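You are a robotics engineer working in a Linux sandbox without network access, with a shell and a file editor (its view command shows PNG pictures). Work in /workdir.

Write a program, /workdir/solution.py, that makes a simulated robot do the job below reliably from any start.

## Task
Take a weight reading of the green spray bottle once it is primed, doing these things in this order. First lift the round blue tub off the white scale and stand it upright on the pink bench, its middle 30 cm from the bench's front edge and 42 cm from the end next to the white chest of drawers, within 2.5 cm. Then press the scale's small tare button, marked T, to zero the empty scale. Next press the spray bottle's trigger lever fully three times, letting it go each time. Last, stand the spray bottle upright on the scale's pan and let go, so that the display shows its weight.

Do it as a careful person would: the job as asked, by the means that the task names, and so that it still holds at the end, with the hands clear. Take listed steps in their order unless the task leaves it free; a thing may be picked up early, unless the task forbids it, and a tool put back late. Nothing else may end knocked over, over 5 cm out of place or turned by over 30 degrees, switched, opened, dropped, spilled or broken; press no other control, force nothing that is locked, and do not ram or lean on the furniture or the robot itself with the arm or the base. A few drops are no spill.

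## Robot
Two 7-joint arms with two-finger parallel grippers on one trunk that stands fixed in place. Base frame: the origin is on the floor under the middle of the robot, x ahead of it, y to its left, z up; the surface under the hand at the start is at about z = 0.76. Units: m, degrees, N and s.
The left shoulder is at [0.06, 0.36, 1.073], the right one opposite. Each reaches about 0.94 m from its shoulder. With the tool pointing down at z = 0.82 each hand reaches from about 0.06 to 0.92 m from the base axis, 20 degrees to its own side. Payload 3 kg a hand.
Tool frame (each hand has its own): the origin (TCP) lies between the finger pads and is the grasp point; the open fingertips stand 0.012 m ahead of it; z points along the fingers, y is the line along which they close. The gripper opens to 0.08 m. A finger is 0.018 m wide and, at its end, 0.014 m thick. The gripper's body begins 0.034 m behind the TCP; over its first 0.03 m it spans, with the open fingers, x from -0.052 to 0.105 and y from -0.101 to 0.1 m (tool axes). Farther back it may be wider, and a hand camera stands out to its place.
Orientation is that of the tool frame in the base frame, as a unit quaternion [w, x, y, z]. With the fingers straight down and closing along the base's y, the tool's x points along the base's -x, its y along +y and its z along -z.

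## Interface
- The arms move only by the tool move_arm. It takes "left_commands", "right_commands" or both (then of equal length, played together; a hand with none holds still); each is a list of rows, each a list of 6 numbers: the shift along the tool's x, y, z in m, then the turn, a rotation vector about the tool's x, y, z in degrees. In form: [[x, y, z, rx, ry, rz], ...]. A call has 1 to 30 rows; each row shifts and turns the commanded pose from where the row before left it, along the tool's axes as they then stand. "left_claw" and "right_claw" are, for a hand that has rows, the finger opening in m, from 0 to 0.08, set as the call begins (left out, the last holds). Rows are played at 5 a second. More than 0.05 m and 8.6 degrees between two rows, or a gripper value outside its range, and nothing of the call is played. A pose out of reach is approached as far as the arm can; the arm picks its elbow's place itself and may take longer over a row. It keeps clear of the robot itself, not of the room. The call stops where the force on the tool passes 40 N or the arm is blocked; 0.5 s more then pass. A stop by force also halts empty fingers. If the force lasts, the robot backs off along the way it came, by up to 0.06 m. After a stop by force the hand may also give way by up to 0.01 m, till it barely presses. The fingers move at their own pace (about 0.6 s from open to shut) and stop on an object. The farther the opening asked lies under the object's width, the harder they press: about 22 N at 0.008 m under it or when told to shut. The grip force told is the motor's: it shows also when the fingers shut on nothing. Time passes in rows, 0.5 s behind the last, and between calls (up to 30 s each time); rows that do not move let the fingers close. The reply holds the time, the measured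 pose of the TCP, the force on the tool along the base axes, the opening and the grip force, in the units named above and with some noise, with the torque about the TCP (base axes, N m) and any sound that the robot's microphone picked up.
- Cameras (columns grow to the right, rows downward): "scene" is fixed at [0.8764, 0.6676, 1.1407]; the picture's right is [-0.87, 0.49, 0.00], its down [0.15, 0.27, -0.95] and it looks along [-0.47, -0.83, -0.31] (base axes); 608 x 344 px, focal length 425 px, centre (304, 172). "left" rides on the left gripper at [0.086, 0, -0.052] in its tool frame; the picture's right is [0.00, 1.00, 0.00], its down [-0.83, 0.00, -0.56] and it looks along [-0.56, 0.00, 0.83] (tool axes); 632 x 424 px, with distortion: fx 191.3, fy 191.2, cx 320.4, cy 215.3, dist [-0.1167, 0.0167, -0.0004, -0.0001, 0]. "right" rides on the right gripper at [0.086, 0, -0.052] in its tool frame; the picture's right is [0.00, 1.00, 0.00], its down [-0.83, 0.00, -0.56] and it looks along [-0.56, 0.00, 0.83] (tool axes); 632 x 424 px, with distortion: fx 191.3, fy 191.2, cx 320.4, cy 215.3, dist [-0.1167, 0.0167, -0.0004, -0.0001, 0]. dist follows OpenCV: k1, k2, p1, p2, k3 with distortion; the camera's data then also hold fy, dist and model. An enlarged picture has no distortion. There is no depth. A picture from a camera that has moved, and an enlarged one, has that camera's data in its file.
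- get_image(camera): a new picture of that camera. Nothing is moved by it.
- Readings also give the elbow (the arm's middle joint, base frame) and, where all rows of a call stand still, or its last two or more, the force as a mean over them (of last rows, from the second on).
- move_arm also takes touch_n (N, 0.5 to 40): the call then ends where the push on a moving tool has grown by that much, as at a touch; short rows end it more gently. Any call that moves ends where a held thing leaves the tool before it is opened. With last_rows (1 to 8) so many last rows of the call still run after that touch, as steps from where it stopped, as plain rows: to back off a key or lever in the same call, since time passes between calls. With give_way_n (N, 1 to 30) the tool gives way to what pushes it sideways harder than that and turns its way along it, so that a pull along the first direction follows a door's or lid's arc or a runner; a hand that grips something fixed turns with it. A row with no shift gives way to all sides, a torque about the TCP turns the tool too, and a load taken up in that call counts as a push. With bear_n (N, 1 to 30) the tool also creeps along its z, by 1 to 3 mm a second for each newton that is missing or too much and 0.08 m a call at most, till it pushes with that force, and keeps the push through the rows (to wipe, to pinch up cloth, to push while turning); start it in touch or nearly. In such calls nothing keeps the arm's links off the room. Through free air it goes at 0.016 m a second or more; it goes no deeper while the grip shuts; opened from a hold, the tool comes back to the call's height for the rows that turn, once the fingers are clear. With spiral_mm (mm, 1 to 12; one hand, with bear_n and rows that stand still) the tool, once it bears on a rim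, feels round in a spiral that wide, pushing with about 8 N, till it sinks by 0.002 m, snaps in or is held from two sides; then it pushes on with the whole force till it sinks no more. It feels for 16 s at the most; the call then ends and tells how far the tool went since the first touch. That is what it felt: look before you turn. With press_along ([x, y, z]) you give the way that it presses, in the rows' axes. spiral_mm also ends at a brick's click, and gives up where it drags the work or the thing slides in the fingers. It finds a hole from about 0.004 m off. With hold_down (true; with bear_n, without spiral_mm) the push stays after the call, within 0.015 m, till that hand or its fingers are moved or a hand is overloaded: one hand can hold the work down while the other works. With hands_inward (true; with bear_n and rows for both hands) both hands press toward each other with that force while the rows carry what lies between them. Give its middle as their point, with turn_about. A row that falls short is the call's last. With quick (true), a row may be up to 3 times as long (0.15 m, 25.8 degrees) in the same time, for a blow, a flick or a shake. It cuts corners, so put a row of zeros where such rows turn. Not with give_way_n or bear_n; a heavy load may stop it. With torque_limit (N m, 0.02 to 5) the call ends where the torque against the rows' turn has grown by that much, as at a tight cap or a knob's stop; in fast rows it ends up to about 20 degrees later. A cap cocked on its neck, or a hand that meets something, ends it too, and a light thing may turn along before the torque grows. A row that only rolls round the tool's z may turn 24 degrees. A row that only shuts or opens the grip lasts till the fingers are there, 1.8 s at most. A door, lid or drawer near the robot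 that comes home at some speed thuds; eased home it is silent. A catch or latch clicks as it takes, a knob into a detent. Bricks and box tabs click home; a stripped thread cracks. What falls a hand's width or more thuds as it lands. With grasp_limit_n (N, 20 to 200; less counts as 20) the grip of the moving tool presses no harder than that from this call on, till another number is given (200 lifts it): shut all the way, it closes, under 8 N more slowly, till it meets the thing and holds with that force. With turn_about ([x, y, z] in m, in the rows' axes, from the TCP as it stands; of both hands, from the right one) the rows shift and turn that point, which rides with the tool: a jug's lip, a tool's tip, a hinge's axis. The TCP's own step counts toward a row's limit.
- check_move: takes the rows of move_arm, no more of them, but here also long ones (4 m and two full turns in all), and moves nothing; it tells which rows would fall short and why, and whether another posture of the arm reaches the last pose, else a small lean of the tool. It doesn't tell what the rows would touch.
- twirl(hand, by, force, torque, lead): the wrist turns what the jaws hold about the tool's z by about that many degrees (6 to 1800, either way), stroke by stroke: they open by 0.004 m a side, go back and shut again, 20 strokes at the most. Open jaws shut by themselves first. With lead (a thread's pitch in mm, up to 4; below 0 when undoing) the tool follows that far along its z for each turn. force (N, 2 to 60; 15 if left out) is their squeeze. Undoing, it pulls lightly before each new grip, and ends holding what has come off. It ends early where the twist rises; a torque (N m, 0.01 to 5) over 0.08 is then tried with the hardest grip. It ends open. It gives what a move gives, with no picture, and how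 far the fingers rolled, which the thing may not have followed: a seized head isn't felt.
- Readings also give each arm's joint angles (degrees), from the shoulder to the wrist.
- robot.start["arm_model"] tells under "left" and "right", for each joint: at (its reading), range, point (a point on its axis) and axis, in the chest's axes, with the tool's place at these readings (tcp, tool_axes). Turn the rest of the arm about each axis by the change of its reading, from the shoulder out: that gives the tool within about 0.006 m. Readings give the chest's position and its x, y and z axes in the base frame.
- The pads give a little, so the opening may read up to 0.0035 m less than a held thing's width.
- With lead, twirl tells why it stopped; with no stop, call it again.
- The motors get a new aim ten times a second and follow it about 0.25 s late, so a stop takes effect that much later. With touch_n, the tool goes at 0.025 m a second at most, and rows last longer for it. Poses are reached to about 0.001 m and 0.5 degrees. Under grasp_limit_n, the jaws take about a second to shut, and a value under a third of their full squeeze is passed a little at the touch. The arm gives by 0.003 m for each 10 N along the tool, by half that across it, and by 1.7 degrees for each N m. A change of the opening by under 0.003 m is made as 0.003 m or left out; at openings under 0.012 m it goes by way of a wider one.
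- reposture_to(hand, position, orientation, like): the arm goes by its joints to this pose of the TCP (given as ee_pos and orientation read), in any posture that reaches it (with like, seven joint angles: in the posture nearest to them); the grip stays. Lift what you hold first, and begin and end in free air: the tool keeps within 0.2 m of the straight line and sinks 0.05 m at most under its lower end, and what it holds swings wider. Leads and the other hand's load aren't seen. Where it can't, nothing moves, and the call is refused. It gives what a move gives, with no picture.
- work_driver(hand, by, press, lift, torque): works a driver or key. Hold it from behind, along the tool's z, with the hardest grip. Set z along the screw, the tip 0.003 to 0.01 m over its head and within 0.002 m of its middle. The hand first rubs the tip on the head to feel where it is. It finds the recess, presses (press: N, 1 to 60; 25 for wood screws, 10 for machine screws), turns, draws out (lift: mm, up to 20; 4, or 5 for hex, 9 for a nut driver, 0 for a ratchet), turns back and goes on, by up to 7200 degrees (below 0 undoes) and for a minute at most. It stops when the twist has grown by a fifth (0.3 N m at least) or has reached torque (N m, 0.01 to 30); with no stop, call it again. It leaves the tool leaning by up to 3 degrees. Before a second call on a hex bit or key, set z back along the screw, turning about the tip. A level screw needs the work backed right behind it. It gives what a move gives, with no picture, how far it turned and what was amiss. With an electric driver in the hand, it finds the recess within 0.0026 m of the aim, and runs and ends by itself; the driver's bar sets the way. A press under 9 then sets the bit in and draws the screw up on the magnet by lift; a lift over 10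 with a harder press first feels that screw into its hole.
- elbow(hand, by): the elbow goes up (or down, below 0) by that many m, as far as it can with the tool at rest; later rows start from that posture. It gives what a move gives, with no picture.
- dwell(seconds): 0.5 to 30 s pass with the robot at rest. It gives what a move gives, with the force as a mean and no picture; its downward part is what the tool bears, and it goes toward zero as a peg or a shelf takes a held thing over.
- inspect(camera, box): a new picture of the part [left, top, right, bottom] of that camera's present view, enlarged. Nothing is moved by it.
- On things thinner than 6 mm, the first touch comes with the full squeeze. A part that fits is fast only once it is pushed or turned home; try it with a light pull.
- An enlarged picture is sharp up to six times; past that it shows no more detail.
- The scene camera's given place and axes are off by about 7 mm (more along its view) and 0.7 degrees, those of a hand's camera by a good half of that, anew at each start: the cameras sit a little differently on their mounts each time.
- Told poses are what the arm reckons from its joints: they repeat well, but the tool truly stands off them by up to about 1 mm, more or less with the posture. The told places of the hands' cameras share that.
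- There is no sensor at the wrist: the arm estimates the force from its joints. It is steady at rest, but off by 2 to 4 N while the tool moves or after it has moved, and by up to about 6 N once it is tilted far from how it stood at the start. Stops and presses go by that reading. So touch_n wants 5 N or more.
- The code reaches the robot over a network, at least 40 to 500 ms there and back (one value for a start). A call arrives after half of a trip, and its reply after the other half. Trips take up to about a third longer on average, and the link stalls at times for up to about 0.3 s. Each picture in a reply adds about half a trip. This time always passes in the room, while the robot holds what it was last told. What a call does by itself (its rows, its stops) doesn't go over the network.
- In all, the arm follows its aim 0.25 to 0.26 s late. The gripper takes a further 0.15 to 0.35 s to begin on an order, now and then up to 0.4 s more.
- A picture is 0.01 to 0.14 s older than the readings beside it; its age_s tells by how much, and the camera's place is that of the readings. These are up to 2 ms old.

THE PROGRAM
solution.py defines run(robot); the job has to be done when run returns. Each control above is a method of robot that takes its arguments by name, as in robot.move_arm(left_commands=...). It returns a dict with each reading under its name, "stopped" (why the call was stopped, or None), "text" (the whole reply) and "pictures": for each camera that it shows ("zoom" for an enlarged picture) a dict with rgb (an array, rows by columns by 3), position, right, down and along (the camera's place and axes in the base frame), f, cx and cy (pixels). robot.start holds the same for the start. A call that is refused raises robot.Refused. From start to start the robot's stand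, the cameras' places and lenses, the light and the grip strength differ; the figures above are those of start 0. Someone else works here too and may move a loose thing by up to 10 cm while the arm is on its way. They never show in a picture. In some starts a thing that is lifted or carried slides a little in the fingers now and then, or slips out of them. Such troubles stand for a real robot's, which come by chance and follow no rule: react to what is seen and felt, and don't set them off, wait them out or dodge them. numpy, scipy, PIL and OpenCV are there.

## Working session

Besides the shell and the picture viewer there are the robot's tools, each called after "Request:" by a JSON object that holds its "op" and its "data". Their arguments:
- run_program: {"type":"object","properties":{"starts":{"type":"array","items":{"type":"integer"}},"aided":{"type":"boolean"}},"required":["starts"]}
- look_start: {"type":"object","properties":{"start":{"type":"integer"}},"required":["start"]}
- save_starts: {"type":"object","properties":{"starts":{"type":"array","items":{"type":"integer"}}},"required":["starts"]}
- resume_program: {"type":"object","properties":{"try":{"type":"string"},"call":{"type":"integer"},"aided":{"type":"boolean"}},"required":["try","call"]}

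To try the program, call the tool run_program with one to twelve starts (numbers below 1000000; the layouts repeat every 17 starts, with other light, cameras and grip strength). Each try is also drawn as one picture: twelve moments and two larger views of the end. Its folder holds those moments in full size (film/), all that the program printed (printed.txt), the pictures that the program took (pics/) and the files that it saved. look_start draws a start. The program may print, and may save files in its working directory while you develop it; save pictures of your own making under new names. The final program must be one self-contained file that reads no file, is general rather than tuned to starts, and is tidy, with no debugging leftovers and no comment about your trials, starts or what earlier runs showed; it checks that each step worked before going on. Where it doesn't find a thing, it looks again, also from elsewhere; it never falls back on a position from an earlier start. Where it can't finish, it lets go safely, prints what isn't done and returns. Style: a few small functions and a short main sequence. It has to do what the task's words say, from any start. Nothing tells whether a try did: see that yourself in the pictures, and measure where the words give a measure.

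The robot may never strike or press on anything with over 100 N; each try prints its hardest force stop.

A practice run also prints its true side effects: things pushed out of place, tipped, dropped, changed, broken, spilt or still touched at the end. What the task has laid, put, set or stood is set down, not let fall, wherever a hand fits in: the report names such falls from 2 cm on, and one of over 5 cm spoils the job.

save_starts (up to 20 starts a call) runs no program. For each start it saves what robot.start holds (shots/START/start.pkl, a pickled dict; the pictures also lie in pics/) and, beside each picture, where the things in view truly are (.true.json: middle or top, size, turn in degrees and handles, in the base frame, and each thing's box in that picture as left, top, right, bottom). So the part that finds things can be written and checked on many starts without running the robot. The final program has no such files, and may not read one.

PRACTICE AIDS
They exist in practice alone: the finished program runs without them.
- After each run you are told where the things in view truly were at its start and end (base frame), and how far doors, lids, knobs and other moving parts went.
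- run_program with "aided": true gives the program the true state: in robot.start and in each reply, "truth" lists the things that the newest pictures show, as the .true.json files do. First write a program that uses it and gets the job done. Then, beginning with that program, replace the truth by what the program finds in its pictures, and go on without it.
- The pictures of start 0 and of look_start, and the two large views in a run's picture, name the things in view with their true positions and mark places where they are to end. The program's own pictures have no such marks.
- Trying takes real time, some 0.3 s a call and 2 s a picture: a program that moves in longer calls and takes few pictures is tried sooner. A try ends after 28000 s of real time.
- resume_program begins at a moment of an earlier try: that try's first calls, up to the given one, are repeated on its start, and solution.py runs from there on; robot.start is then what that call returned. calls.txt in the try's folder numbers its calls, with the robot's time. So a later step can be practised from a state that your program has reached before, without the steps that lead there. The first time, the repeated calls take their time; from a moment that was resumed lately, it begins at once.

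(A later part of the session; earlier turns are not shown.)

```bash
cd /workdir && cat my/sol.py
```

```text
"""Clear and tare the scale, prime the spray bottle and weigh it, all with the left hand and its camera.

A pose is (x, y, z of the foot, yaw in degrees) in the base frame. Things are found by fitting the
outlines of coloured shapes to the picture.
"""
import itertools
from collections import namedtuple
from types import SimpleNamespace

import cv2
import numpy as np
from scipy.spatial.transform import Rotation

BENCH_Z = 0.76
PAN_Z = BENCH_Z + 0.018
TRAVEL_Z = BENCH_Z + 0.29
CLEARANCE = 0.014
OPEN = 0.08
UP = np.array([0.0, 0.0, 1.0])


class Trouble(Exception):
    """A step did not go as it should."""


def need(condition, complaint):
    if not condition:
        raise Trouble(complaint)


# Geometry

def attitude(yaw, lean, roll=0):
    """Tool axes: fingers down, leaned forward by lean, all turned about the vertical by yaw."""
    return Rotation.from_euler("ZYZ", [yaw, 180 - lean, roll], degrees=True).as_matrix()


def placed(points, pose):
    c, s = np.cos(np.radians(pose[3])), np.sin(np.radians(pose[3]))
    return np.asarray(points) @ [[c, s, 0], [-s, c, 0], [0, 0, 1]] + pose[:3]


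def apart(a, b):
    return np.hypot(a[0] - b[0], a[1] - b[1])


def wrapped(angle, period=360):
    return (angle + period / 2) % period - period / 2


def box(x, y, z):
    return np.array(list(itertools.product(x, y, z)), float)


def rings(*levels):
    """Points of level ellipses, each given as (height, radius along x, radius along y)."""
    turn = np.linspace(0, 2 * np.pi, 24, endpoint=False)
    return np.array([[rx * np.cos(a), ry * np.sin(a), z] for z, rx, ry in levels for a in turn])


# The things. Each has a spot of some colour to look for, the yaws to try, the first steps of a fit,
# the points that have to be in sight, and its convex parts in the order in which they are painted.

Thing = namedtuple("Thing", "name colour spot yaws steps marks parts")
COLOURS = ["any", "blue", "green", "orange", "white", "dark", "pink", "not pink"]
AROUND = range(0, 360, 20)
FLAT = (0.008, 0.008, 0, 6)
BUTTON = np.array([-0.104, -0.055, 0.021])
HOUSING = box((-0.128, 0.092), (-0.085, 0.085), (0.004, 0.018))

CORNER = Thing("bench's corner", "pink", (0, 0, 0), [-10, 0, 10], FLAT, box((-0.03, 0.1), (0.03, -0.3), [0]), [
    ("pink", box((0, 0.12), (0, -0.6), [0])),
    ("pink", box((0.12, 0.3), (0, -0.03), [0])),
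    ("not pink", box((-0.03, 0), (0, -0.6), [0])),
    ("not pink", box((0, 0.3), (0, 0.03), [0]))])
SCALE = Thing("scale", "dark", BUTTON, AROUND, FLAT, box((-0.128, 0.03), (-0.07, 0.07), [0.018]), [
    ("pink", box((-0.148, 0.112), (-0.105, 0.105), [0])),
    ("white", HOUSING),
    ("any", rings((0.018, 0.05, 0.05))),
    ("dark", rings((0, 0.0085, 0.0085)) + BUTTON)])
KEY = Thing("tare button", "dark", (0, 0, 0), [0], (0.004, 0.004, 0, 0), np.zeros((1, 3)), [
    ("white", rings((0, 0.015, 0.015))),
    ("dark", rings((0, 0.0095, 0.0095)))])
TUB = Thing("tub", "blue", (0, 0, 0.03), [0], (0.008, 0.008, 0, 0), box((-0.025, 0.025), (-0.025, 0.025), [0.03]), [
    ("blue", rings((0.001, 0.035, 0.035), (0.033, 0.036, 0.036), (0.044, 0.0355, 0.0355)))])
BOTTLE = Thing("spray bottle", "green", (0, 0, 0.09), AROUND, FLAT, np.array([[0, 0, 0.08], [0, 0, 0.17], [0.05, 0, 0.215]]), [
    ("green", rings((0.062, 0.041, 0.026), (0.09, 0.038, 0.024), (0.135, 0.0135, 0.0135))),
    ("green", rings((0.135, 0.0135, 0.0135), (0.163, 0.0135, 0.0135))),
    ("orange", rings((0.165, 0.0168, 0.0168), (0.183, 0.0168, 0.0168))),
    ("orange", box((0.038, 0.044), (-0.007, 0.007), (0.16, 0.185))),
    ("orange", box((0.045, 0.057), (-0.008, 0.008), (0.209, 0.223))),
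    ("any", np.vstack([box((-0.022, 0.044), (-0.012, 0.012), (0.2, 0.223)), box([-0.04], (-0.012, 0.012), (0.19, 0.2))]))])

FINGER = np.vstack([box((-0.01, 0.01), (0, 0.016), (-0.012, 0.013)), box((-0.013, 0.013), (0.015, 0.038), [-0.035])])
GREY_LINK = np.vstack([box((-0.006, 0.006), (0.009, 0.014), [-0.012]), box((-0.008, 0.008), (0.022, 0.032), [-0.033])])
PALM = box((-0.03, 0.022), (-0.11, 0.11), (-0.06, -0.032))
PADS_SEEN_AT = np.array([0, 0.0416, 0.0931])
PADS_APART = 0.0904
PAD_AREA = 0.00033


# Seeing

def ramp(value, middle, width):
    return np.clip((value - middle) / width, -1, 1)


def colour_scores(rgb):
    """For each of COLOURS, how well each pixel has it, from -1 to 1. Vivid things may hide plain ones."""
    r, g, b = cv2.GaussianBlur(rgb, (0, 0), 0.7).transpose(2, 0, 1) + 0.02
    rosy = ramp((r + b) / g - 2, 0.02, 0.025)
    light = np.minimum(ramp(g, 0.4, 0.1), ramp(-np.maximum(abs(r - g), abs(b - g)) / g, -0.15, 0.04))
    blue = ramp(1 - r / b, 0.13, 0.08)
    green = ramp(1 - np.maximum(r, b) / g, 0.14, 0.1)
    orange = ramp(np.minimum(1 - g / r, 1 - b / g), 0.22, 0.1)
    plain = np.max([blue, green, orange], axis=0) < 0
    white, pink = np.minimum(-rosy, light), np.minimum(rosy, light)
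    dark = ramp(-g / cv2.dilate(g, np.ones((61, 61))), -0.75, 0.15)
    return np.array([0 * r, blue, green, orange, white * plain, dark * plain, pink * plain, -pink])


def patches(mask, size):
    """The pixels (column, row) of the largest patches of a mask that are at least size thick."""
    count, labels = cv2.connectedComponents(cv2.morphologyEx(np.uint8(mask), cv2.MORPH_OPEN, np.ones((size, size))))
    largest = 1 + np.argsort(-np.bincount(labels.ravel())[1:])[:60]
    return [np.argwhere(labels == i)[:, ::-1] for i in largest]


class View:
    """A picture from the hand's camera, undistorted, white-balanced and with the hand masked."""

    def __init__(self, picture, mount, white, tcp, axes, opening):
        self.lens = np.array([[picture["f"], 0, picture["cx"] - 0.5], [0, picture["fy"], picture["cy"] - 0.5], [0, 0, 1]])
        camera = np.array([picture["right"], picture["down"], picture["along"]])
        self.place, self.projection = picture["position"] + mount @ camera, self.lens @ camera
        rgb = cv2.undistort(np.float32(picture["rgb"] / white), self.lens, np.array(picture["dist"], float))
        self.rgb = rgb / np.percentile(rgb[..., 1], 90)
        hand = np.zeros(rgb.shape[:2], np.uint8)
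        for side in (1, -1):
            for part, value in ((PALM, 1), (FINGER + [0, opening / 2, 0], 1), (GREY_LINK + [0, opening / 2, 0], 2)):
                self.paint(hand, tcp + part * [1, side, 1] @ axes.T, value)
        self.free, self.grey = hand == 0, self.rgb[hand == 2].mean(axis=0) * white
        self.scores = colour_scores(self.rgb) * self.free

    def pixels(self, points):
        q = (points - self.place) @ self.projection.T
        return q[:, :2] / np.maximum(q[:, 2:], 0.005)

    def paint(self, image, points, value):
        cv2.fillConvexPoly(image, cv2.convexHull(np.int32(16 * self.pixels(points))), value, shift=4)

    def compare(self, thing, pose):
        """The colour that each visible pixel of the thing should have at this pose, and its score."""
        image = np.zeros(self.free.shape, np.uint8)
        for colour, points in thing.parts:
            self.paint(image, placed(points, pose), COLOURS.index(colour))
        inside = np.flatnonzero((image > 0) & self.free)
        colours = image.ravel()[inside]
        return colours, self.scores.reshape(len(COLOURS), -1)[colours, inside]

    def match(self, thing, pose):
        return self.compare(thing, pose)[1].sum()

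    def fit(self, thing, pose, steps):
        """The best matching pose near the given one; a step of zero keeps its coordinate fixed."""
        moves = [np.array(move) for move in itertools.product(*[(0, s, -s) if s else [0] for s in steps])]
        for size in 0.5 ** np.arange(5):
            for _ in range(15):
                move = max(moves, key=lambda m: self.match(thing, pose + size * m))
                pose = pose + size * move
                if not move.any():
                    break
        return pose

    def shows(self, thing, pose):
        """Whether the thing is in plain sight at this pose, with every one of its colours."""
        marks = np.int32(self.pixels(placed(thing.marks, pose)))[:, ::-1]
        if not ((marks >= 0) & (marks < self.free.shape)).all() or not self.free[tuple(marks.T)].all():
            return False
        colours, scores = self.compare(thing, pose)
        each = [scores[colours == COLOURS.index(colour)] for colour, _ in thing.parts if colour != "any"]
        return all(len(part) > 15 and part.mean() > 0.2 for part in each) and scores.mean() > 0.68

    def guesses(self, thing, pixels):
        """Poses on the bench, steeply below the camera, at which the thing could make this patch of its colour."""
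        rays = np.column_stack([pixels, np.ones(len(pixels))]) @ np.linalg.inv(self.projection).T
        spots = self.place + rays * (BENCH_Z + thing.spot[2] - self.place[2]) / np.minimum(rays[:, 2:], -0.01)
        x, y, _ = spots[np.argmax(spots[:, 1] - spots[:, 0])] if thing is CORNER else np.median(spots, axis=0)
        poses = [np.array([*placed(np.negative(thing.spot), (x, y, 0, yaw))[:2], BENCH_Z, yaw]) for yaw in thing.yaws]
        return [pose for pose in poses if apart(pose, self.place) < 0.9 * (self.place[2] - BENCH_Z)]

    def search(self, thing):
        """The thing's pose, or None if this view does not show it."""
        coloured = self.scores[COLOURS.index(thing.colour)] > 0
        guesses = [pose for pixels in patches(coloured, 2) for pose in self.guesses(thing, pixels)]
        guesses.sort(key=lambda pose: -self.match(thing, pose))
        poses = [self.fit(thing, guess, thing.steps) for guess in guesses[:8]]
        return max((p for p in poses if self.shows(thing, p)), key=lambda p: self.match(thing, p), default=None)

    def track(self, thing, expected, steps):
        """The thing's pose if it is close to the expected one, or else None."""
        pose = self.fit(thing, expected, steps)
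        scores = self.compare(thing, pose)[1]
        close = apart(pose, expected) < 0.03 and abs(pose[3] - expected[3]) < 15
        return pose if close and len(scores) > 100 and scores.mean() > 0.25 else None


def mount_error(views):
    """How far the camera sits from its told place, from where the open black pads show; None if unclear."""
    light = np.median([view.rgb.mean(axis=2) for view in views], axis=0)
    near_hand = cv2.dilate(np.uint8(~views[0].free), np.ones((61, 61))) > 0
    for shade in (0.38, 0.44, 0.32, 0.5):
        pads = patches((light < shade) & near_hand, 5)[:2]
        if len(pads) == 2:
            a, b = (np.linalg.solve(views[0].lens, [*pad.mean(axis=0), 1]) for pad in pads)
            depth = PADS_APART / abs(b[0] - a[0])
            error = PADS_SEEN_AT - (a + b) / 2 * depth
            whole = all(0.8 < len(pad) * (depth / views[0].lens[0, 0]) ** 2 / PAD_AREA < 1.25 for pad in pads)
            if whole and np.linalg.norm(error) < 0.03:
                return error
    return None


# Moving

LOOKOUTS = [((0.44, 0.10, BENCH_Z + 0.41), attitude(-75, 0)), ((0.45, 0.12, BENCH_Z + 0.36), attitude(0, -20)),
            ((0.47, 0.15, BENCH_Z + 0.34), attitude(0, 10)), ((0.45, -0.12, BENCH_Z + 0.36), attitude(0, 0))]
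TURNING_PLACE = (0.44, 0.05, BENCH_Z + 0.42)
FINGERS_DOWN = (attitude(-75, 0), [35, -10, 0, 125, 0, 65, -40])
FINGERS_AHEAD = (attitude(0, 85, 180), [45, 10, 3, 135, -120, 65, -25])


class Arm:
    """The left arm with its camera. seen holds the pose at which each thing was last seen."""

    def __init__(self, robot):
        self.robot, self.reading = robot, robot.start
        self.mount, self.white, self.claw, self.seen = np.zeros(3), np.ones(3), OPEN, {}

    def pose(self, hand="left"):
        w, x, y, z = self.reading[hand + "_orientation"]
        return np.array(self.reading[hand + "_ee_pos"]), Rotation.from_quat([x, y, z, w]).as_matrix()

    def width(self):
        return self.reading["left_grip_width"]

    def clicked(self):
        return "heard: click" in self.reading["text"]

    def move(self, place, axes=None, step=0.04, hand="left", **options):
        """Move in a straight line, by at most step a row. Returns why the move was stopped, or None."""
        start, start_axes = self.pose(hand)
        turn = np.zeros(3) if axes is None else Rotation.from_matrix(start_axes.T @ axes).as_rotvec(degrees=True)
        count = int(max(np.linalg.norm(place - start) / step, np.linalg.norm(turn) / 8)) + 1
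        shifts = Rotation.from_rotvec(np.outer(-np.arange(count), turn / count), degrees=True).apply((place - start) @ start_axes)
        rows = (np.column_stack([shifts, np.tile(turn, (count, 1))]) / count).tolist()
        self.claw = options.get("left_claw", self.claw)
        for first in range(0, count, 30):
            self.reading = self.robot.move_arm(**{hand + "_commands": rows[first:first + 30]}, **options)
            if self.reading["stopped"]:
                break
        return self.reading["stopped"]

    def go(self, place, axes=None, **options):
        stopped = self.move(place, axes, **options)
        need(not stopped, stopped)
        need(np.linalg.norm(self.pose()[0] - place) < 0.006, "the hand fell short")

    def fingers(self, opening):
        self.claw = opening
        self.reading = self.robot.move_arm(left_commands=[[0] * 6], left_claw=opening)

    def grip(self, width):
        self.fingers(0.0)
        need(abs(self.width() - width) < 0.005, "the grip missed")

    def reposture(self, axes, joints):
        """Turn the hand in free air, into a posture like the given one or, if that is refused, by plain rows."""
        self.go(TURNING_PLACE)
        x, y, z, w = Rotation.from_matrix(axes).as_quat().tolist()
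        try:
            self.reading = self.robot.reposture_to(hand="left", position=list(TURNING_PLACE), orientation=[w, x, y, z], like=joints)
        except self.robot.Refused:
            self.go(TURNING_PLACE, axes)
        need(np.abs(self.pose()[1] - axes).max() < 0.1, "the arm did not turn")

    def set_down(self):
        """Lower what is held until it bears on something, and let go."""
        need(self.move(self.pose()[0] - 0.06 * UP, step=0.002, touch_n=7), "there is nothing to set it on")
        self.fingers(OPEN)

    def withdraw(self):
        """Set down what is held, back out along the fingers and end open, with the fingers down, above everything."""
        if self.claw == 0 and self.width() > 0.012:
            self.set_down()
        place, axes = self.pose()
        ahead = axes[:, 2]
        if ahead[2] < -0.5:
            self.move(place - ahead * max(0, (TRAVEL_Z - place[2]) / -ahead[2]), step=0.02)
            self.fingers(OPEN)
            return
        self.fingers(OPEN)
        if place[2] < TRAVEL_Z:
            bottle_ahead = (self.seen[BOTTLE.name][:2] - place[:2]) @ ahead[:2]
            self.move(place - ahead * max(0, 0.11 - bottle_ahead), step=0.01)
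            self.move(np.array([*self.pose()[0][:2], TURNING_PLACE[2]]))
        self.reposture(*FINGERS_DOWN)

    def look(self):
        picture = self.robot.get_image(camera="left")["pictures"]["left"]
        return View(picture, self.mount, self.white, *self.pose(), self.width())

    def views(self):
        """The view from each lookout in turn, first from the one where the hand may already be."""
        for place, axes in sorted(LOOKOUTS, key=lambda lookout: apart(self.pose()[0], lookout[0]) > 0.005):
            self.go(place, axes)
            yield self.look()

    def find(self, thing):
        for view in self.views():
            pose = view.search(thing)
            if pose is not None:
                if thing.name in (TUB.name, BOTTLE.name) and on_scale(pose, self.seen[SCALE.name]):
                    pose = view.fit(thing, np.array([*pose[:2], PAN_Z, pose[3]]), thing.steps)
                self.seen[thing.name] = pose
                return pose
        raise Trouble(f"the {thing.name} is nowhere to be seen")

    def track(self, thing, expected, rise=0):
        """Look for the thing close to where it is expected; with a rise, its height may differ too."""
        pose = self.look().track(thing, expected, np.add(thing.steps, (0, 0, rise, 0)))
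        need(pose is not None, f"the {thing.name} is not where it was")
        self.seen[thing.name] = pose
        return pose

    def approach(self, thing, pose, grasp, gaps, rise=0):
        """Go in along the fingers to grasp(pose), stopping at each gap to look and line up again."""
        gaps = list(gaps)
        for _ in range(len(gaps) + 8):
            place, axes = grasp(pose)
            careful = {"step": 0.005, "touch_n": 8} if gaps[0] < 0.05 else {"step": 0.03}
            self.go(place - gaps[0] * axes[:, 2], axes, **careful)
            pose = self.track(thing, pose, rise)
            if np.linalg.norm(grasp(pose)[0] - place) < 0.002 + 0.03 * gaps[0]:
                gaps.pop(0)
            if not gaps:
                return pose
        raise Trouble(f"the {thing.name} does not keep still")

    def carry(self, thing, pose, stops):
        """Take the gripped thing through these poses, checking at each that it has not slid, and set it down."""
        place, axes = self.pose()
        for stop in np.array(stops):
            turn = Rotation.from_euler("z", stop[3] - pose[3], degrees=True).as_matrix()
            self.go(stop[:3] + turn @ (place - pose[:3]), turn @ axes, step=0.015)
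            need(apart(self.track(thing, stop), stop) < 0.008, f"the {thing.name} slid in the fingers")
        self.set_down()


# The job

def on_scale(pose, scale):
    outline = cv2.convexHull(np.float32(placed(HOUSING, scale)[:, :2]))
    return cv2.pointPolygonTest(outline, (pose[0], pose[1]), False) > 0


def tub_grasp(tub):
    return np.array([tub[0], tub[1], max(tub[2], BENCH_Z) + 0.023]), attitude(0, 15)


def head_grasp(bottle):
    return bottle[:3] + 0.202 * UP, attitude(wrapped(bottle[3] + 45, 180) - 45, 0)


def trigger_grasp(bottle, pressed=0):
    """From the side, one pad behind the collar and one on the lever, which is pressed from 0 to 1."""
    yaw = wrapped(bottle[3] + 90, 180)
    nozzle_side = np.sign(wrapped(yaw - bottle[3]))
    return placed([0.0146 - 0.0065 * pressed, 0, 0.164], bottle), attitude(yaw, 85, 180 + 2 * nozzle_side * pressed)


def survey(arm, job):
    """Park the right hand, calibrate the camera, and find the scale, the bottle and the tub's place."""
    need(not arm.move((0.42, -0.52, BENCH_Z + 0.36), hand="right"), "the right hand is blocked")
    arm.mount = np.zeros(3)
    views, error = [arm.look()], None
    for view in arm.views():
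        views.append(view)
        error = mount_error(views) if len(views) > 2 else None
        if error is not None:
            break
    need(error is not None, "the finger pads do not show clearly")
    arm.mount = error
    arm.white = arm.look().grey
    job.goal = placed([0.30, -0.42, 0], arm.find(CORNER))
    arm.find(SCALE)
    job.bottle_home = arm.find(BOTTLE)


def carry_bottle(arm, bottle, to, turn=0):
    bottle = arm.approach(BOTTLE, bottle, head_grasp, (0.1, 0.04, 0))
    arm.grip(0.024)
    height = PAN_Z + CLEARANCE
    arm.carry(BOTTLE, bottle, [(*bottle[:2], height, bottle[3]), (*to[:2], height, bottle[3] + turn)])
    arm.withdraw()


def bottle_at_home(arm, job):
    """Find the bottle. If someone has moved it before the priming, put it back, where it leaves the hand room."""
    bottle = arm.find(BOTTLE)
    turn = wrapped(job.bottle_home[3] - bottle[3], 180)
    if job.presses == 0 and (apart(bottle, job.bottle_home) > 0.025 or abs(turn) > 15):
        carry_bottle(arm, bottle, job.bottle_home, turn)
        bottle = arm.find(BOTTLE)
    return bottle


def tub_route(arm, tub, goal):
    """Low poses for the tub: out in front of the scale and the bottle, along the bench and in to the goal."""
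    low, high = BENCH_Z + CLEARANCE, max(tub[2], BENCH_Z) + CLEARANCE
    if apart(tub, goal) < 0.05:
        return [(*tub[:2], low, 0), (*goal[:2], low, 0)]
    front = min(placed(HOUSING, arm.seen[SCALE.name])[:, 0].min(), arm.seen[BOTTLE.name][0] - 0.04)
    lane = min(front - 0.075, tub[0])
    along = [(lane, y, low, 0) for y in np.linspace(tub[1], goal[1], 4)]
    return [(*tub[:2], high, 0), (lane, tub[1], high, 0), *along, (*goal[:2], low, 0)]


def move_tub(arm, job):
    bottle_at_home(arm, job)
    tub = arm.approach(TUB, arm.find(TUB), tub_grasp, (0.27, 0.06), rise=0.008)
    if apart(tub, job.goal) > 0.012:
        tub = arm.approach(TUB, tub, tub_grasp, [0])
        arm.grip(0.072)
        arm.carry(TUB, tub, tub_route(arm, tub, job.goal))
        tub = arm.approach(TUB, np.array([*job.goal, 0]), tub_grasp, [0.06])
    need(apart(tub, job.goal) < 0.012, "the tub stands off its place")


def tare(arm, job):
    """Press the button with shut fingers, the hand's narrow side toward the bottle."""
    bottle, scale = bottle_at_home(arm, job), arm.find(SCALE)
    button = placed(BUTTON, scale)
    axes = attitude(np.clip(np.degrees(np.arctan2(bottle[1] - button[1], bottle[0] - button[0])), -100, 45), 12)
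    fingertip = axes @ [0.004, 0, 0.011]
    arm.fingers(0.0)
    button = arm.approach(KEY, np.array([*button, 0]), lambda key: (key[:3] - fingertip, axes), (0.27, 0.06))[:3]
    arm.go(button - fingertip + 0.01 * UP, step=0.02)
    arm.move(button - fingertip - 0.006 * UP, step=0.001, touch_n=8)
    need(arm.clicked(), "the tare button did not click")


def press_trigger(arm, bottle):
    """Squeeze the lever to its stop and let it spring back. Returns whether it went all the way."""
    clicked = False
    for pressed, opening in ((0, 0.064), (0.1, 0.0605), (1, 0.046)):
        arm.move(*trigger_grasp(bottle, pressed), left_claw=opening)
        clicked |= arm.clicked()
    if arm.reading["left_grasp_force"] < 15:
        arm.fingers(0.042)
        clicked |= arm.clicked()
    at_stop = 0.044 < arm.width() < 0.055
    arm.fingers(OPEN)
    return clicked and at_stop


def prime(arm, job):
    """Press the trigger three times. The bottle creeps a little at each press, and the hand follows it."""
    if job.presses == 3:
        return
    bottle = bottle_at_home(arm, job)
    arm.go(TURNING_PLACE, FINGERS_DOWN[0])
    arm.reposture(*FINGERS_AHEAD)
    place, axes = trigger_grasp(bottle)
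    arm.go(place - 0.11 * axes[:, 2] + 0.15 * UP, axes)
    bottle = arm.approach(BOTTLE, arm.track(BOTTLE, bottle), trigger_grasp, (0.11, 0.05, 0))
    while job.presses < 3:
        pressed = press_trigger(arm, bottle)
        job.presses += pressed
        bottle = arm.approach(BOTTLE, arm.track(BOTTLE, bottle), trigger_grasp, [0])
        need(pressed, "the trigger did not go to its stop")


def weigh(arm, job):
    scale, bottle = arm.find(SCALE), arm.find(BOTTLE)
    if apart(bottle, scale) > 0.025:
        carry_bottle(arm, bottle, scale)
        scale, bottle = arm.find(SCALE), arm.find(BOTTLE)
    need(apart(bottle, scale) < 0.025, "the bottle does not stand on the pan")


def recheck_tub(arm, job):
    if apart(arm.find(TUB), job.goal) > 0.02:
        move_tub(arm, job)


def attempt(arm, job, step, tries=6):
    """Do a step, beginning anew after any trouble. The hand is withdrawn either way."""
    for _ in range(tries):
        try:
            try:
                step(arm, job)
            finally:
                arm.withdraw()
            return True
        except (Trouble, arm.robot.Refused) as trouble:
            print(f"{step.__name__}: {trouble}")
    return False


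def run(robot):
    arm, job = Arm(robot), SimpleNamespace(goal=None, bottle_home=None, presses=0)
    left_to_do = {survey: "finding the things", move_tub: "moving the tub", tare: "taring the scale",
                  prime: "priming the bottle", weigh: "weighing it", recheck_tub: "checking the tub's place"}
    for step in list(left_to_do):
        if not attempt(arm, job, step):
            print("Not done: " + ", ".join(left_to_do.values()) + ".")
            return
        del left_to_do[step]
    print("Done.")
```

```bash
cd /workdir && ls && python3 my/summ.py 030 | tail -60
```

```text
__pycache__
m.png
my
pics
runs
shots
solution.py
start0
== runs/030_start307
   weigh TRUE water spray bottle [0.571, -0.042, 0.873] -> [0.571, -0.042, 0.905] yaw 85.0 tilt 0
   weigh TRUE water spray bottle [0.628, 0.1, 0.906] -> [0.629, 0.1, 0.89] yaw 85.0 tilt 0
   scor[0,2,0,0] ssca[4,1,0,0] none[13:spr] sbot[13,6,18,3] stub[12,7,18,0] ttub[5,1,5,0] tbut[0,1,0,0] tbot[3,2,1,2]
== runs/030_start312
   weigh TRUE water spray bottle [0.568, 0.035, 0.873] -> [0.568, 0.035, 0.905] yaw 85.0 tilt 0
   weigh TRUE water spray bottle [0.629, 0.2, 0.903] -> [0.63, 0.2, 0.89] yaw 85.0 tilt 0
   scor[1,4,0,1] ssca[2,2,0,1] none[13:spr] sbot[12,1,18,4] stub[10,1,18,0] ttub[5,1,9,0] tbut[2,2,0,0] tbot[2,3,1,5]
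== runs/030_start313
   weigh TRUE water spray bottle [0.569, -0.061, 0.873] -> [0.568, -0.061, 0.904] yaw 86.0 tilt 0
   weigh TRUE water spray bottle [0.631, 0.101, 0.905] -> [0.632, 0.101, 0.89] yaw 87.0 tilt 0
   scor[4,4,0,0] ssca[4,3,0,1] none[13:spr] sbot[12,5,18,2] stub[11,3,18,0] ttub[5,1,6,0] tbut[1,2,0,0] tbot[1,4,0,1]
== runs/030_start314
   weigh TRUE water spray bottle [0.521, -0.005, 0.873] -> [0.521, -0.006, 0.904] yaw 88.0 tilt 0
   weigh TRUE water spray bottle [0.577, 0.153, 0.905] -> [0.578, 0.153, 0.89] yaw 88.0 tilt 0
   scor[2,3,0,0] ssca[1,2,0,1] sbot[8,2,18,1] stub[8,0,18,0] ttub[6,1,12,0] tbut[1,2,0,0] tbot[3,2,1,2]
== runs/030_start315
   PRINT move_tub: the tub slid in the fingers
   weigh TRUE water spray bottle [0.571, 0.034, 0.873] -> [0.57, 0.034, 0.905] yaw 89.0 tilt 0
   weigh TRUE water spray bottle [0.627, 0.202, 0.906] -> [0.626, 0.201, 0.89] yaw 89.0 tilt 0
   scor[4,1,0,0] ssca[1,2,0,1] none[13:spr] sbot[9,1,18,5] stub[7,3,18,0] ttub[10,1,14,0] tbut[2,1,0,0] tbot[2,1,1,2]
== runs/030_start316
   prime 78 move t 92.4 [0.5698, -0.0635, 0.924] claw 0.0605 w 0.0622 6.0 F [-0.1, 0.1, 1.0] stopped in row 1 (left hand): the held thing left the tool; the commanded pose is now the measured one
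   weigh TRUE water spray bottle [0.569, -0.081, 0.873] -> [0.57, -0.081, 0.905] yaw 89.0 tilt 0
   weigh TRUE water spray bottle [0.629, 0.102, 0.905] -> [0.629, 0.102, 0.89] yaw 89.0 tilt 0
   scor[4,3,0,0] ssca[2,4,0,1] none[13:spr] sbot[12,5,18,2] stub[10,2,18,0] ttub[5,1,8,0] tbut[0,3,0,0] tbot[1,3,0,2]
== runs/030_start317
   weigh TRUE water spray bottle [0.519, 0.0, 0.873] -> [0.517, 0.0, 0.905] yaw 82.0 tilt 0
   weigh TRUE water spray bottle [0.578, 0.149, 0.905] -> [0.579, 0.149, 0.89] yaw 82.0 tilt 0
   scor[1,2,0,0] ssca[4,1,0,0] sbot[9,2,18,3] stub[12,6,18,0] ttub[6,1,8,0] tbut[1,1,0,0] tbot[2,2,0,3]
== runs/030_start318
   prime 78 move t 93.1 [0.5694, -0.0631, 0.9236] claw 0.0605 w 0.0596 8.4 F [-0.7, -1.7, -2.1] stopped in row 1 (left hand): the held thing left the tool; the commanded pose is now the measured one
   weigh TRUE water spray bottle [0.568, -0.052, 0.873] -> [0.568, -0.052, 0.904] yaw 81.0 tilt 0
   weigh TRUE water spray bottle [0.631, 0.102, 0.904] -> [0.631, 0.101, 0.89] yaw 81.0 tilt 0
   scor[3,5,0,0] ssca[7,2,0,0] none[13:spr] sbot[15,5,18,1] stub[14,3,18,0] ttub[5,1,7,0] tbut[2,2,0,0] tbot[1,2,1,3]
== runs/030_start319
   weigh TRUE water spray bottle [0.518, -0.02, 0.873] -> [0.518, -0.02, 0.904] yaw 88.0 tilt 0
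   weigh TRUE water spray bottle [0.58, 0.149, 0.905] -> [0.58, 0.149, 0.89] yaw 88.0 tilt 0
   scor[1,3,0,0] ssca[4,1,0,0] sbot[11,2,18,2] stub[11,3,18,0] ttub[7,1,10,0] tbut[0,1,0,0] tbot[2,2,1,2]
== runs/030_start320
   weigh 118 move t 148.7 [0.5673, -0.0669, 0.9967] claw None w 0.0 25.6 F [-2.2, -0.9, 2.1] stopped in row 3 (left hand): the held thing left the tool; the commanded pose is now the measured one
   PRINT weigh: stopped in row 3 (left hand): the held thing left the tool; the commanded pose is now the measured one
   weigh TRUE water spray bottle [0.567, -0.075, 0.873] -> [0.567, -0.075, 0.905] yaw 89.0 tilt 0
   weigh TRUE water spray bottle [0.627, 0.104, 0.906] -> [0.627, 0.104, 0.89] yaw 89.0 tilt 0
   scor[3,0,0,0] ssca[1,4,0,1] none[13:spr] sbot[11,5,18,2] stub[9,3,18,0] ttub[3,2,5,0] tbut[1,1,0,0] tbot[2,2,1,1]
== runs/030_start321
   prime TRUE index card [0.515, -0.01, 0.76] -> [0.515, -0.017, 0.76] yaw 180.0 tilt 0
   weigh TRUE water spray bottle [0.52, -0.025, 0.873] -> [0.52, -0.024, 0.905] yaw 88.0 tilt 0
   weigh TRUE water spray bottle [0.578, 0.15, 0.905] -> [0.579, 0.15, 0.89] yaw 88.0 tilt 0
   scor[2,1,0,0] ssca[2,2,0,0] sbot[8,3,18,3] stub[11,4,18,0] ttub[6,1,8,0] tbut[1,1,0,0] tbot[2,2,1,2]
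== runs/030_start322
   weigh TRUE water spray bottle [0.519, -0.014, 0.873] -> [0.519, -0.014, 0.905] yaw 89.0 tilt 0
   weigh TRUE water spray bottle [0.578, 0.146, 0.904] -> [0.579, 0.146, 0.89] yaw 89.0 tilt 0
   scor[2,1,0,0] ssca[6,3,0,1] sbot[9,3,18,2] stub[13,4,18,0] ttub[8,1,8,0] tbut[1,2,0,0] tbot[1,2,0,2]
```

```bash
cd /workdir && cp my/sol.py solution.py && python3 -c "import ast;ast.parse(open('solution.py').read())" && grep -nE "truth|open\(|imwrite|pickle|trial|start [0-9]" solution.py; wc -l solution.py
```

```text
520 solution.py
```

Request:
{"op": "run_program", "data": {"starts": [200,201,202,203,204,205,206,207,208,209,210,211], "aided": false}}

```text
start 200: the program ran to its end; ended at 157 s after 131 calls; force stops 0; side effects: none; picture: runs/031_start200/film.png
truly, at the start (base frame, m): hair mask tub middle [0.578, 0.16, 0.799], turned 90.0 degrees; packing bench top [0.7, -0.48, 0.76], turned 90.0 degrees; kitchen scale tare button middle [0.474, 0.105, 0.779], slid to -0.0 (shut 0.0, open 0.002); water spray bottle trigger middle [0.52, -0.039, 0.941], turned to -0.0 degrees (shut 0.0, open 20.0); water spray bottle middle [0.52, -0.009, 0.873], turned 90.0 degrees; kitchen scale pan top [0.578, 0.16, 0.778], turned -90.0 degrees; olive handbag flap middle [0.568, -0.22, 0.888], turned to -0.0 degrees (shut 0.0, open 150.0); olive handbag middle [0.59, -0.22, 0.83], turned -90.0 degrees; hair mask tub lid middle [0.578, 0.16, 0.817], turned 90.0 degrees; kitchen scale middle [0.56, 0.16, 0.769], turned -90.0 degrees; desk fan vanes middle [0.829, 0.13, 1.025], turned to -0.0 degrees (shut 0.0, open 180.0); index card middle [0.515, -0.01, 0.76], turned 180.0 degrees; hand cream pot lid middle [0.695,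 -0.35, 0.796], turned -90.0 degrees; index card middle [0.65, -0.01, 0.76], turned -180.0 degrees; ink pad middle [0.755, -0.14, 0.768], turned -90.0 degrees; hand cream pot middle [0.695, -0.35, 0.779], turned -90.0 degrees
truly, at the end (base frame, m): hair mask tub middle [0.478, -0.153, 0.781], turned 90.0 degrees; packing bench top [0.7, -0.48, 0.76], turned 90.0 degrees; kitchen scale tare button middle [0.474, 0.105, 0.779], slid to -0.0 (shut 0.0, open 0.002); water spray bottle trigger middle [0.578, 0.115, 0.958], turned to -0.0 degrees (shut 0.0, open 20.0); water spray bottle middle [0.58, 0.145, 0.89], turned 86.0 degrees; kitchen scale pan top [0.578, 0.16, 0.778], turned -90.0 degrees; nude eyeshadow palette lid middle [0.56, -0.54, 0.771], turned to -0.0 degrees (shut 0.0, open 120.0); nude eyeshadow palette middle [0.56, -0.54, 0.764], turned -98.0 degrees; highlighter box middle [0.54, -0.43, 0.764], turned -48.0 degrees; olive handbag flap middle [0.568, -0.22, 0.888], turned to -0.0 degrees (shut 0.0, open 150.0); desk fan vanes middle [0.829, 0.13, 1.025], turned to -0.0 degrees (shut 0.0, open 180.0); binder clip lever middle [0.624, -0.431, 0.768], turned to -0.0 degrees (shut 0.0, open 41.0); thin bangle middle [0.595, -0.645, 0.762], turned 120.0 degrees; kitchen scale middle [0.56, 0.16, 0.769], turned -90.0 degrees; binder clip middle [0.625, -0.433, 0.764], turned -170.0 degrees; makeup brush middle [0.47, -0.79, 0.776], turned 94.0 degrees
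truly, parts that move: kitchen scale tare button slides from 0 (shut) to 2 (open) mm: -0 at the start, -0 to 1.6 on the way, -0 at the end; water spray bottle trigger turns from 0 (shut) to 20 (open) degrees: -0 at the start, -0 to 20 on the way, -0 at the end; olive handbag flap turns from 0 (shut) to 150 (open) degrees: -0 at the start, -0 to -0 on the way, -0 at the end; desk fan vanes turns from 0 (shut) to 180 (open) degrees: -0 at the start, -0 to -0 on the way, -0 at the end; nude eyeshadow palette lid turns from 0 (shut) to 120 (open) degrees: -0 at the start, -0 to -0 on the way, -0 at the end; desk fan speed dial turns from 0 (shut) to 120 (open) degrees: 0 at the start, 0 to 0 on the way, 0 at the end; binder clip lever turns from 0 (shut) to 41 (open) degrees: -0 at the start, -0 to -0 on the way, -0 at the end
Done.

start 201: the program ran to its end; ended at 200 s after 160 calls; force stops 0; side effects: none; picture: runs/031_start201/film.png
truly, at the start (base frame, m): hair mask tub middle [0.628, 0.11, 0.799], turned 90.0 degrees; packing bench top [0.75, -0.53, 0.76], turned 90.0 degrees; kitchen scale tare button middle [0.524, 0.055, 0.779], slid to -0.0 (shut 0.0, open 0.002); water spray bottle trigger middle [0.57, -0.089, 0.941], turned to -0.0 degrees (shut 0.0, open 20.0); water spray bottle middle [0.57, -0.058, 0.873], turned 90.0 degrees; kitchen scale pan top [0.628, 0.11, 0.778], turned -90.0 degrees; olive handbag flap middle [0.618, -0.27, 0.888], turned to -0.0 degrees (shut 0.0, open 150.0); olive handbag middle [0.64, -0.27, 0.83], turned -90.0 degrees; hair mask tub lid middle [0.628, 0.11, 0.817], turned 90.0 degrees; kitchen scale middle [0.61, 0.11, 0.769], turned -90.0 degrees; desk fan vanes middle [0.879, 0.08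, 1.025], turned to -0.0 degrees (shut 0.0, open 180.0); face cloth middle [0.819, 0.471, 0.803], its own corners [[0.974, 0.313, 0.803], [0.977, 0.615, 0.803], [0.673, 0.623, 0.803], [0.671, 0.321, 0.803]], 100% lying open; hand cream pot lid middle [0.745, -0.4, 0.796], turned -90.0 degrees; highlighter box middle [0.59, -0.48, 0.764], turned -48.0 degrees; hand cream pot middle [0.745, -0.4, 0.779], turned -90.0 degrees; desk fan speed dial middle [0.85, 0.084, 0.807], turned to 0.0 degrees (shut 0.0, open 120.0)
truly, at the end (base frame, m): hair mask tub middle [0.524, -0.196, 0.781], turned 88.0 degrees; packing bench top [0.75, -0.53, 0.76], turned 90.0 degrees; kitchen scale tare button middle [0.524, 0.055, 0.779], slid to -0.0 (shut 0.0, open 0.002); water spray bottle trigger middle [0.628, 0.072, 0.958], turned to -0.0 degrees (shut 0.0, open 20.0); water spray bottle middle [0.629, 0.103, 0.89], turned 89.0 degrees; kitchen scale pan top [0.628, 0.11, 0.778], turned -90.0 degrees; olive handbag flap middle [0.618, -0.27, 0.888], turned to -0.0 degrees (shut 0.0, open 150.0); highlighter box middle [0.59, -0.48, 0.764], turned -48.0 degrees; nude eyeshadow palette lid middle [0.61, -0.59, 0.771], turned to -0.0 degrees (shut 0.0, open 120.0); nude eyeshadow palette middle [0.61, -0.59, 0.764], turned -98.0 degrees; kitchen scale middle [0.61, 0.11, 0.769], turned -90.0 degrees; binder clip lever middle [0.674, -0.481, 0.768], turned to -0.0 degrees (shut 0.0, open 41.0); olive handbag middle [0.64, -0.27, 0.83], turned -90.0 degrees
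truly, parts that move: kitchen scale tare button slides from 0 (shut) to 2 (open) mm: -0 at the start, -0 to 1.5 on the way, -0 at the end; water spray bottle trigger turns from 0 (shut) to 20 (open) degrees: -0 at the start, -0 to 20 on the way, -0 at the end; olive handbag flap turns from 0 (shut) to 150 (open) degrees: -0 at the start, -0 to -0 on the way, -0 at the end; desk fan vanes turns from 0 (shut) to 180 (open) degrees: -0 at the start, -0 to -0 on the way, -0 at the end; desk fan speed dial turns from 0 (shut) to 120 (open) degrees: 0 at the start, 0 to 0 on the way, 0 at the end; nude eyeshadow palette lid turns from 0 (shut) to 120 (open) degrees: -0 at the start, -0 to -0 on the way, -0 at the end; binder clip lever turns from 0 (shut) to 41 (open) degrees: -0 at the start, -0 to -0 on the way, -0 at the end
move_tub: the tub slid in the fingers
Done.

start 202: the program ran to its end; ended at 224 s after 162 calls; force stops 0; side effects: none; picture: runs/031_start202/film.png
truly, at the start (base frame, m): hair mask tub middle [0.578, 0.16, 0.799], turned 90.0 degrees; packing bench top [0.7, -0.48, 0.76], turned 90.0 degrees; kitchen scale tare button middle [0.474, 0.105, 0.779], slid to -0.0 (shut 0.0, open 0.002); water spray bottle trigger middle [0.52, -0.039, 0.941], turned to -0.0 degrees (shut 0.0, open 20.0); water spray bottle middle [0.52, -0.009, 0.873], turned 90.0 degrees; kitchen scale pan top [0.578, 0.16, 0.778], turned -90.0 degrees; olive handbag flap middle [0.568, -0.22, 0.888], turned to -0.0 degrees (shut 0.0, open 150.0); olive handbag middle [0.59, -0.22, 0.83], turned -90.0 degrees; hair mask tub lid middle [0.578, 0.16, 0.817], turned 90.0 degrees; kitchen scale middle [0.56, 0.16, 0.769], turned -90.0 degrees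; desk fan vanes middle [0.829, 0.13, 1.025], turned to -0.0 degrees (shut 0.0, open 180.0); ink pad middle [0.755, -0.14, 0.768], turned -90.0 degrees; highlighter box middle [0.54, -0.43, 0.764], turned -48.0 degrees; index card middle [0.515, -0.01, 0.76], turned 180.0 degrees; binder clip lever middle [0.624, -0.431, 0.768], turned to -0.0 degrees (shut 0.0, open 41.0); nail polish bottle cap middle [0.775, -0.384, 0.797], turned -90.0 degrees
truly, at the end (base frame, m): hair mask tub middle [0.472, -0.149, 0.781], turned 91.0 degrees; packing bench top [0.7, -0.48, 0.76], turned 90.0 degrees; kitchen scale tare button middle [0.474, 0.105, 0.779], slid to -0.0 (shut 0.0, open 0.002); water spray bottle trigger middle [0.575, 0.119, 0.958], turned to -0.0 degrees (shut 0.0, open 20.0); water spray bottle middle [0.578, 0.15, 0.89], turned 85.0 degrees; kitchen scale pan top [0.578, 0.16, 0.778], turned -90.0 degrees; nude eyeshadow palette lid middle [0.56, -0.54, 0.771], turned to -0.0 degrees (shut 0.0, open 120.0); nude eyeshadow palette middle [0.56, -0.54, 0.764], turned -98.0 degrees; highlighter box middle [0.54, -0.43, 0.764], turned -48.0 degrees; olive handbag flap middle [0.568, -0.22, 0.888], turned to -0.0 degrees (shut 0.0, open 150.0); desk fan vanes middle [0.829, 0.13, 1.025], turned to -0.0 degrees (shut 0.0, open 180.0); binder clip lever middle [0.624, -0.431, 0.768], turned to -0.0 degrees (shut 0.0, open 41.0); thin bangle middle [0.595, -0.645, 0.762], turned 120.0 degrees; kitchen scale middle [0.56, 0.16, 0.769], turned -90.0 degrees; makeup brush middle [0.47, -0.79, 0.776], turned 94.0 degrees; index card middle [0.515, -0.008, 0.76], turned -180.0 degrees
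truly, parts that move: kitchen scale tare button slides from 0 (shut) to 2 (open) mm: -0 at the start, -0 to 1.4 on the way, -0 at the end; water spray bottle trigger turns from 0 (shut) to 20 (open) degrees: -0 at the start, -0 to 20 on the way, -0 at the end; olive handbag flap turns from 0 (shut) to 150 (open) degrees: -0 at the start, -0 to -0 on the way, -0 at the end; desk fan vanes turns from 0 (shut) to 180 (open) degrees: -0 at the start, -0 to -0 on the way, -0 at the end; binder clip lever turns from 0 (shut) to 41 (open) degrees: -0 at the start, -0 to -0 on the way, -0 at the end; nude eyeshadow palette lid turns from 0 (shut) to 120 (open) degrees: -0 at the start, -0 to -0 on the way, -0 at the end; desk fan speed dial turns from 0 (shut) to 120 (open) degrees: 0 at the start, 0 to 0 on the way, 0 at the end
move_tub: the tub is not where it was
Done.

start 203: the program ran to its end; ended at 149 s after 131 calls; force stops 0; side effects: none; picture: runs/031_start203/film.png
truly, at the start (base frame, m): hair mask tub middle [0.578, 0.16, 0.799], turned 90.0 degrees; packing bench top [0.7, -0.48, 0.76], turned 90.0 degrees; kitchen scale tare button middle [0.474, 0.105, 0.779], slid to -0.0 (shut 0.0, open 0.002); water spray bottle trigger middle [0.52, -0.039, 0.941], turned to -0.0 degrees (shut 0.0, open 20.0); water spray bottle middle [0.52, -0.008, 0.873], turned 90.0 degrees; kitchen scale pan top [0.578, 0.16, 0.778], turned -90.0 degrees; olive handbag flap middle [0.568, -0.22, 0.888], turned to -0.0 degrees (shut 0.0, open 150.0); olive handbag middle [0.59, -0.22, 0.83], turned -90.0 degrees; hair mask tub lid middle [0.578, 0.16, 0.817], turned 90.0 degrees; hand cream pot lid middle [0.695, -0.35, 0.796], turned -90.0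 degrees; desk fan vanes middle [0.829, 0.13, 1.025], turned to -0.0 degrees (shut 0.0, open 180.0); ink pad middle [0.755, -0.14, 0.768], turned -90.0 degrees; kitchen scale middle [0.56, 0.16, 0.769], turned -90.0 degrees; nail polish bottle cap middle [0.775, -0.384, 0.797], turned -90.0 degrees; highlighter box middle [0.54, -0.43, 0.764], turned -48.0 degrees; binder clip lever middle [0.624, -0.431, 0.768], turned to -0.0 degrees (shut 0.0, open 41.0)
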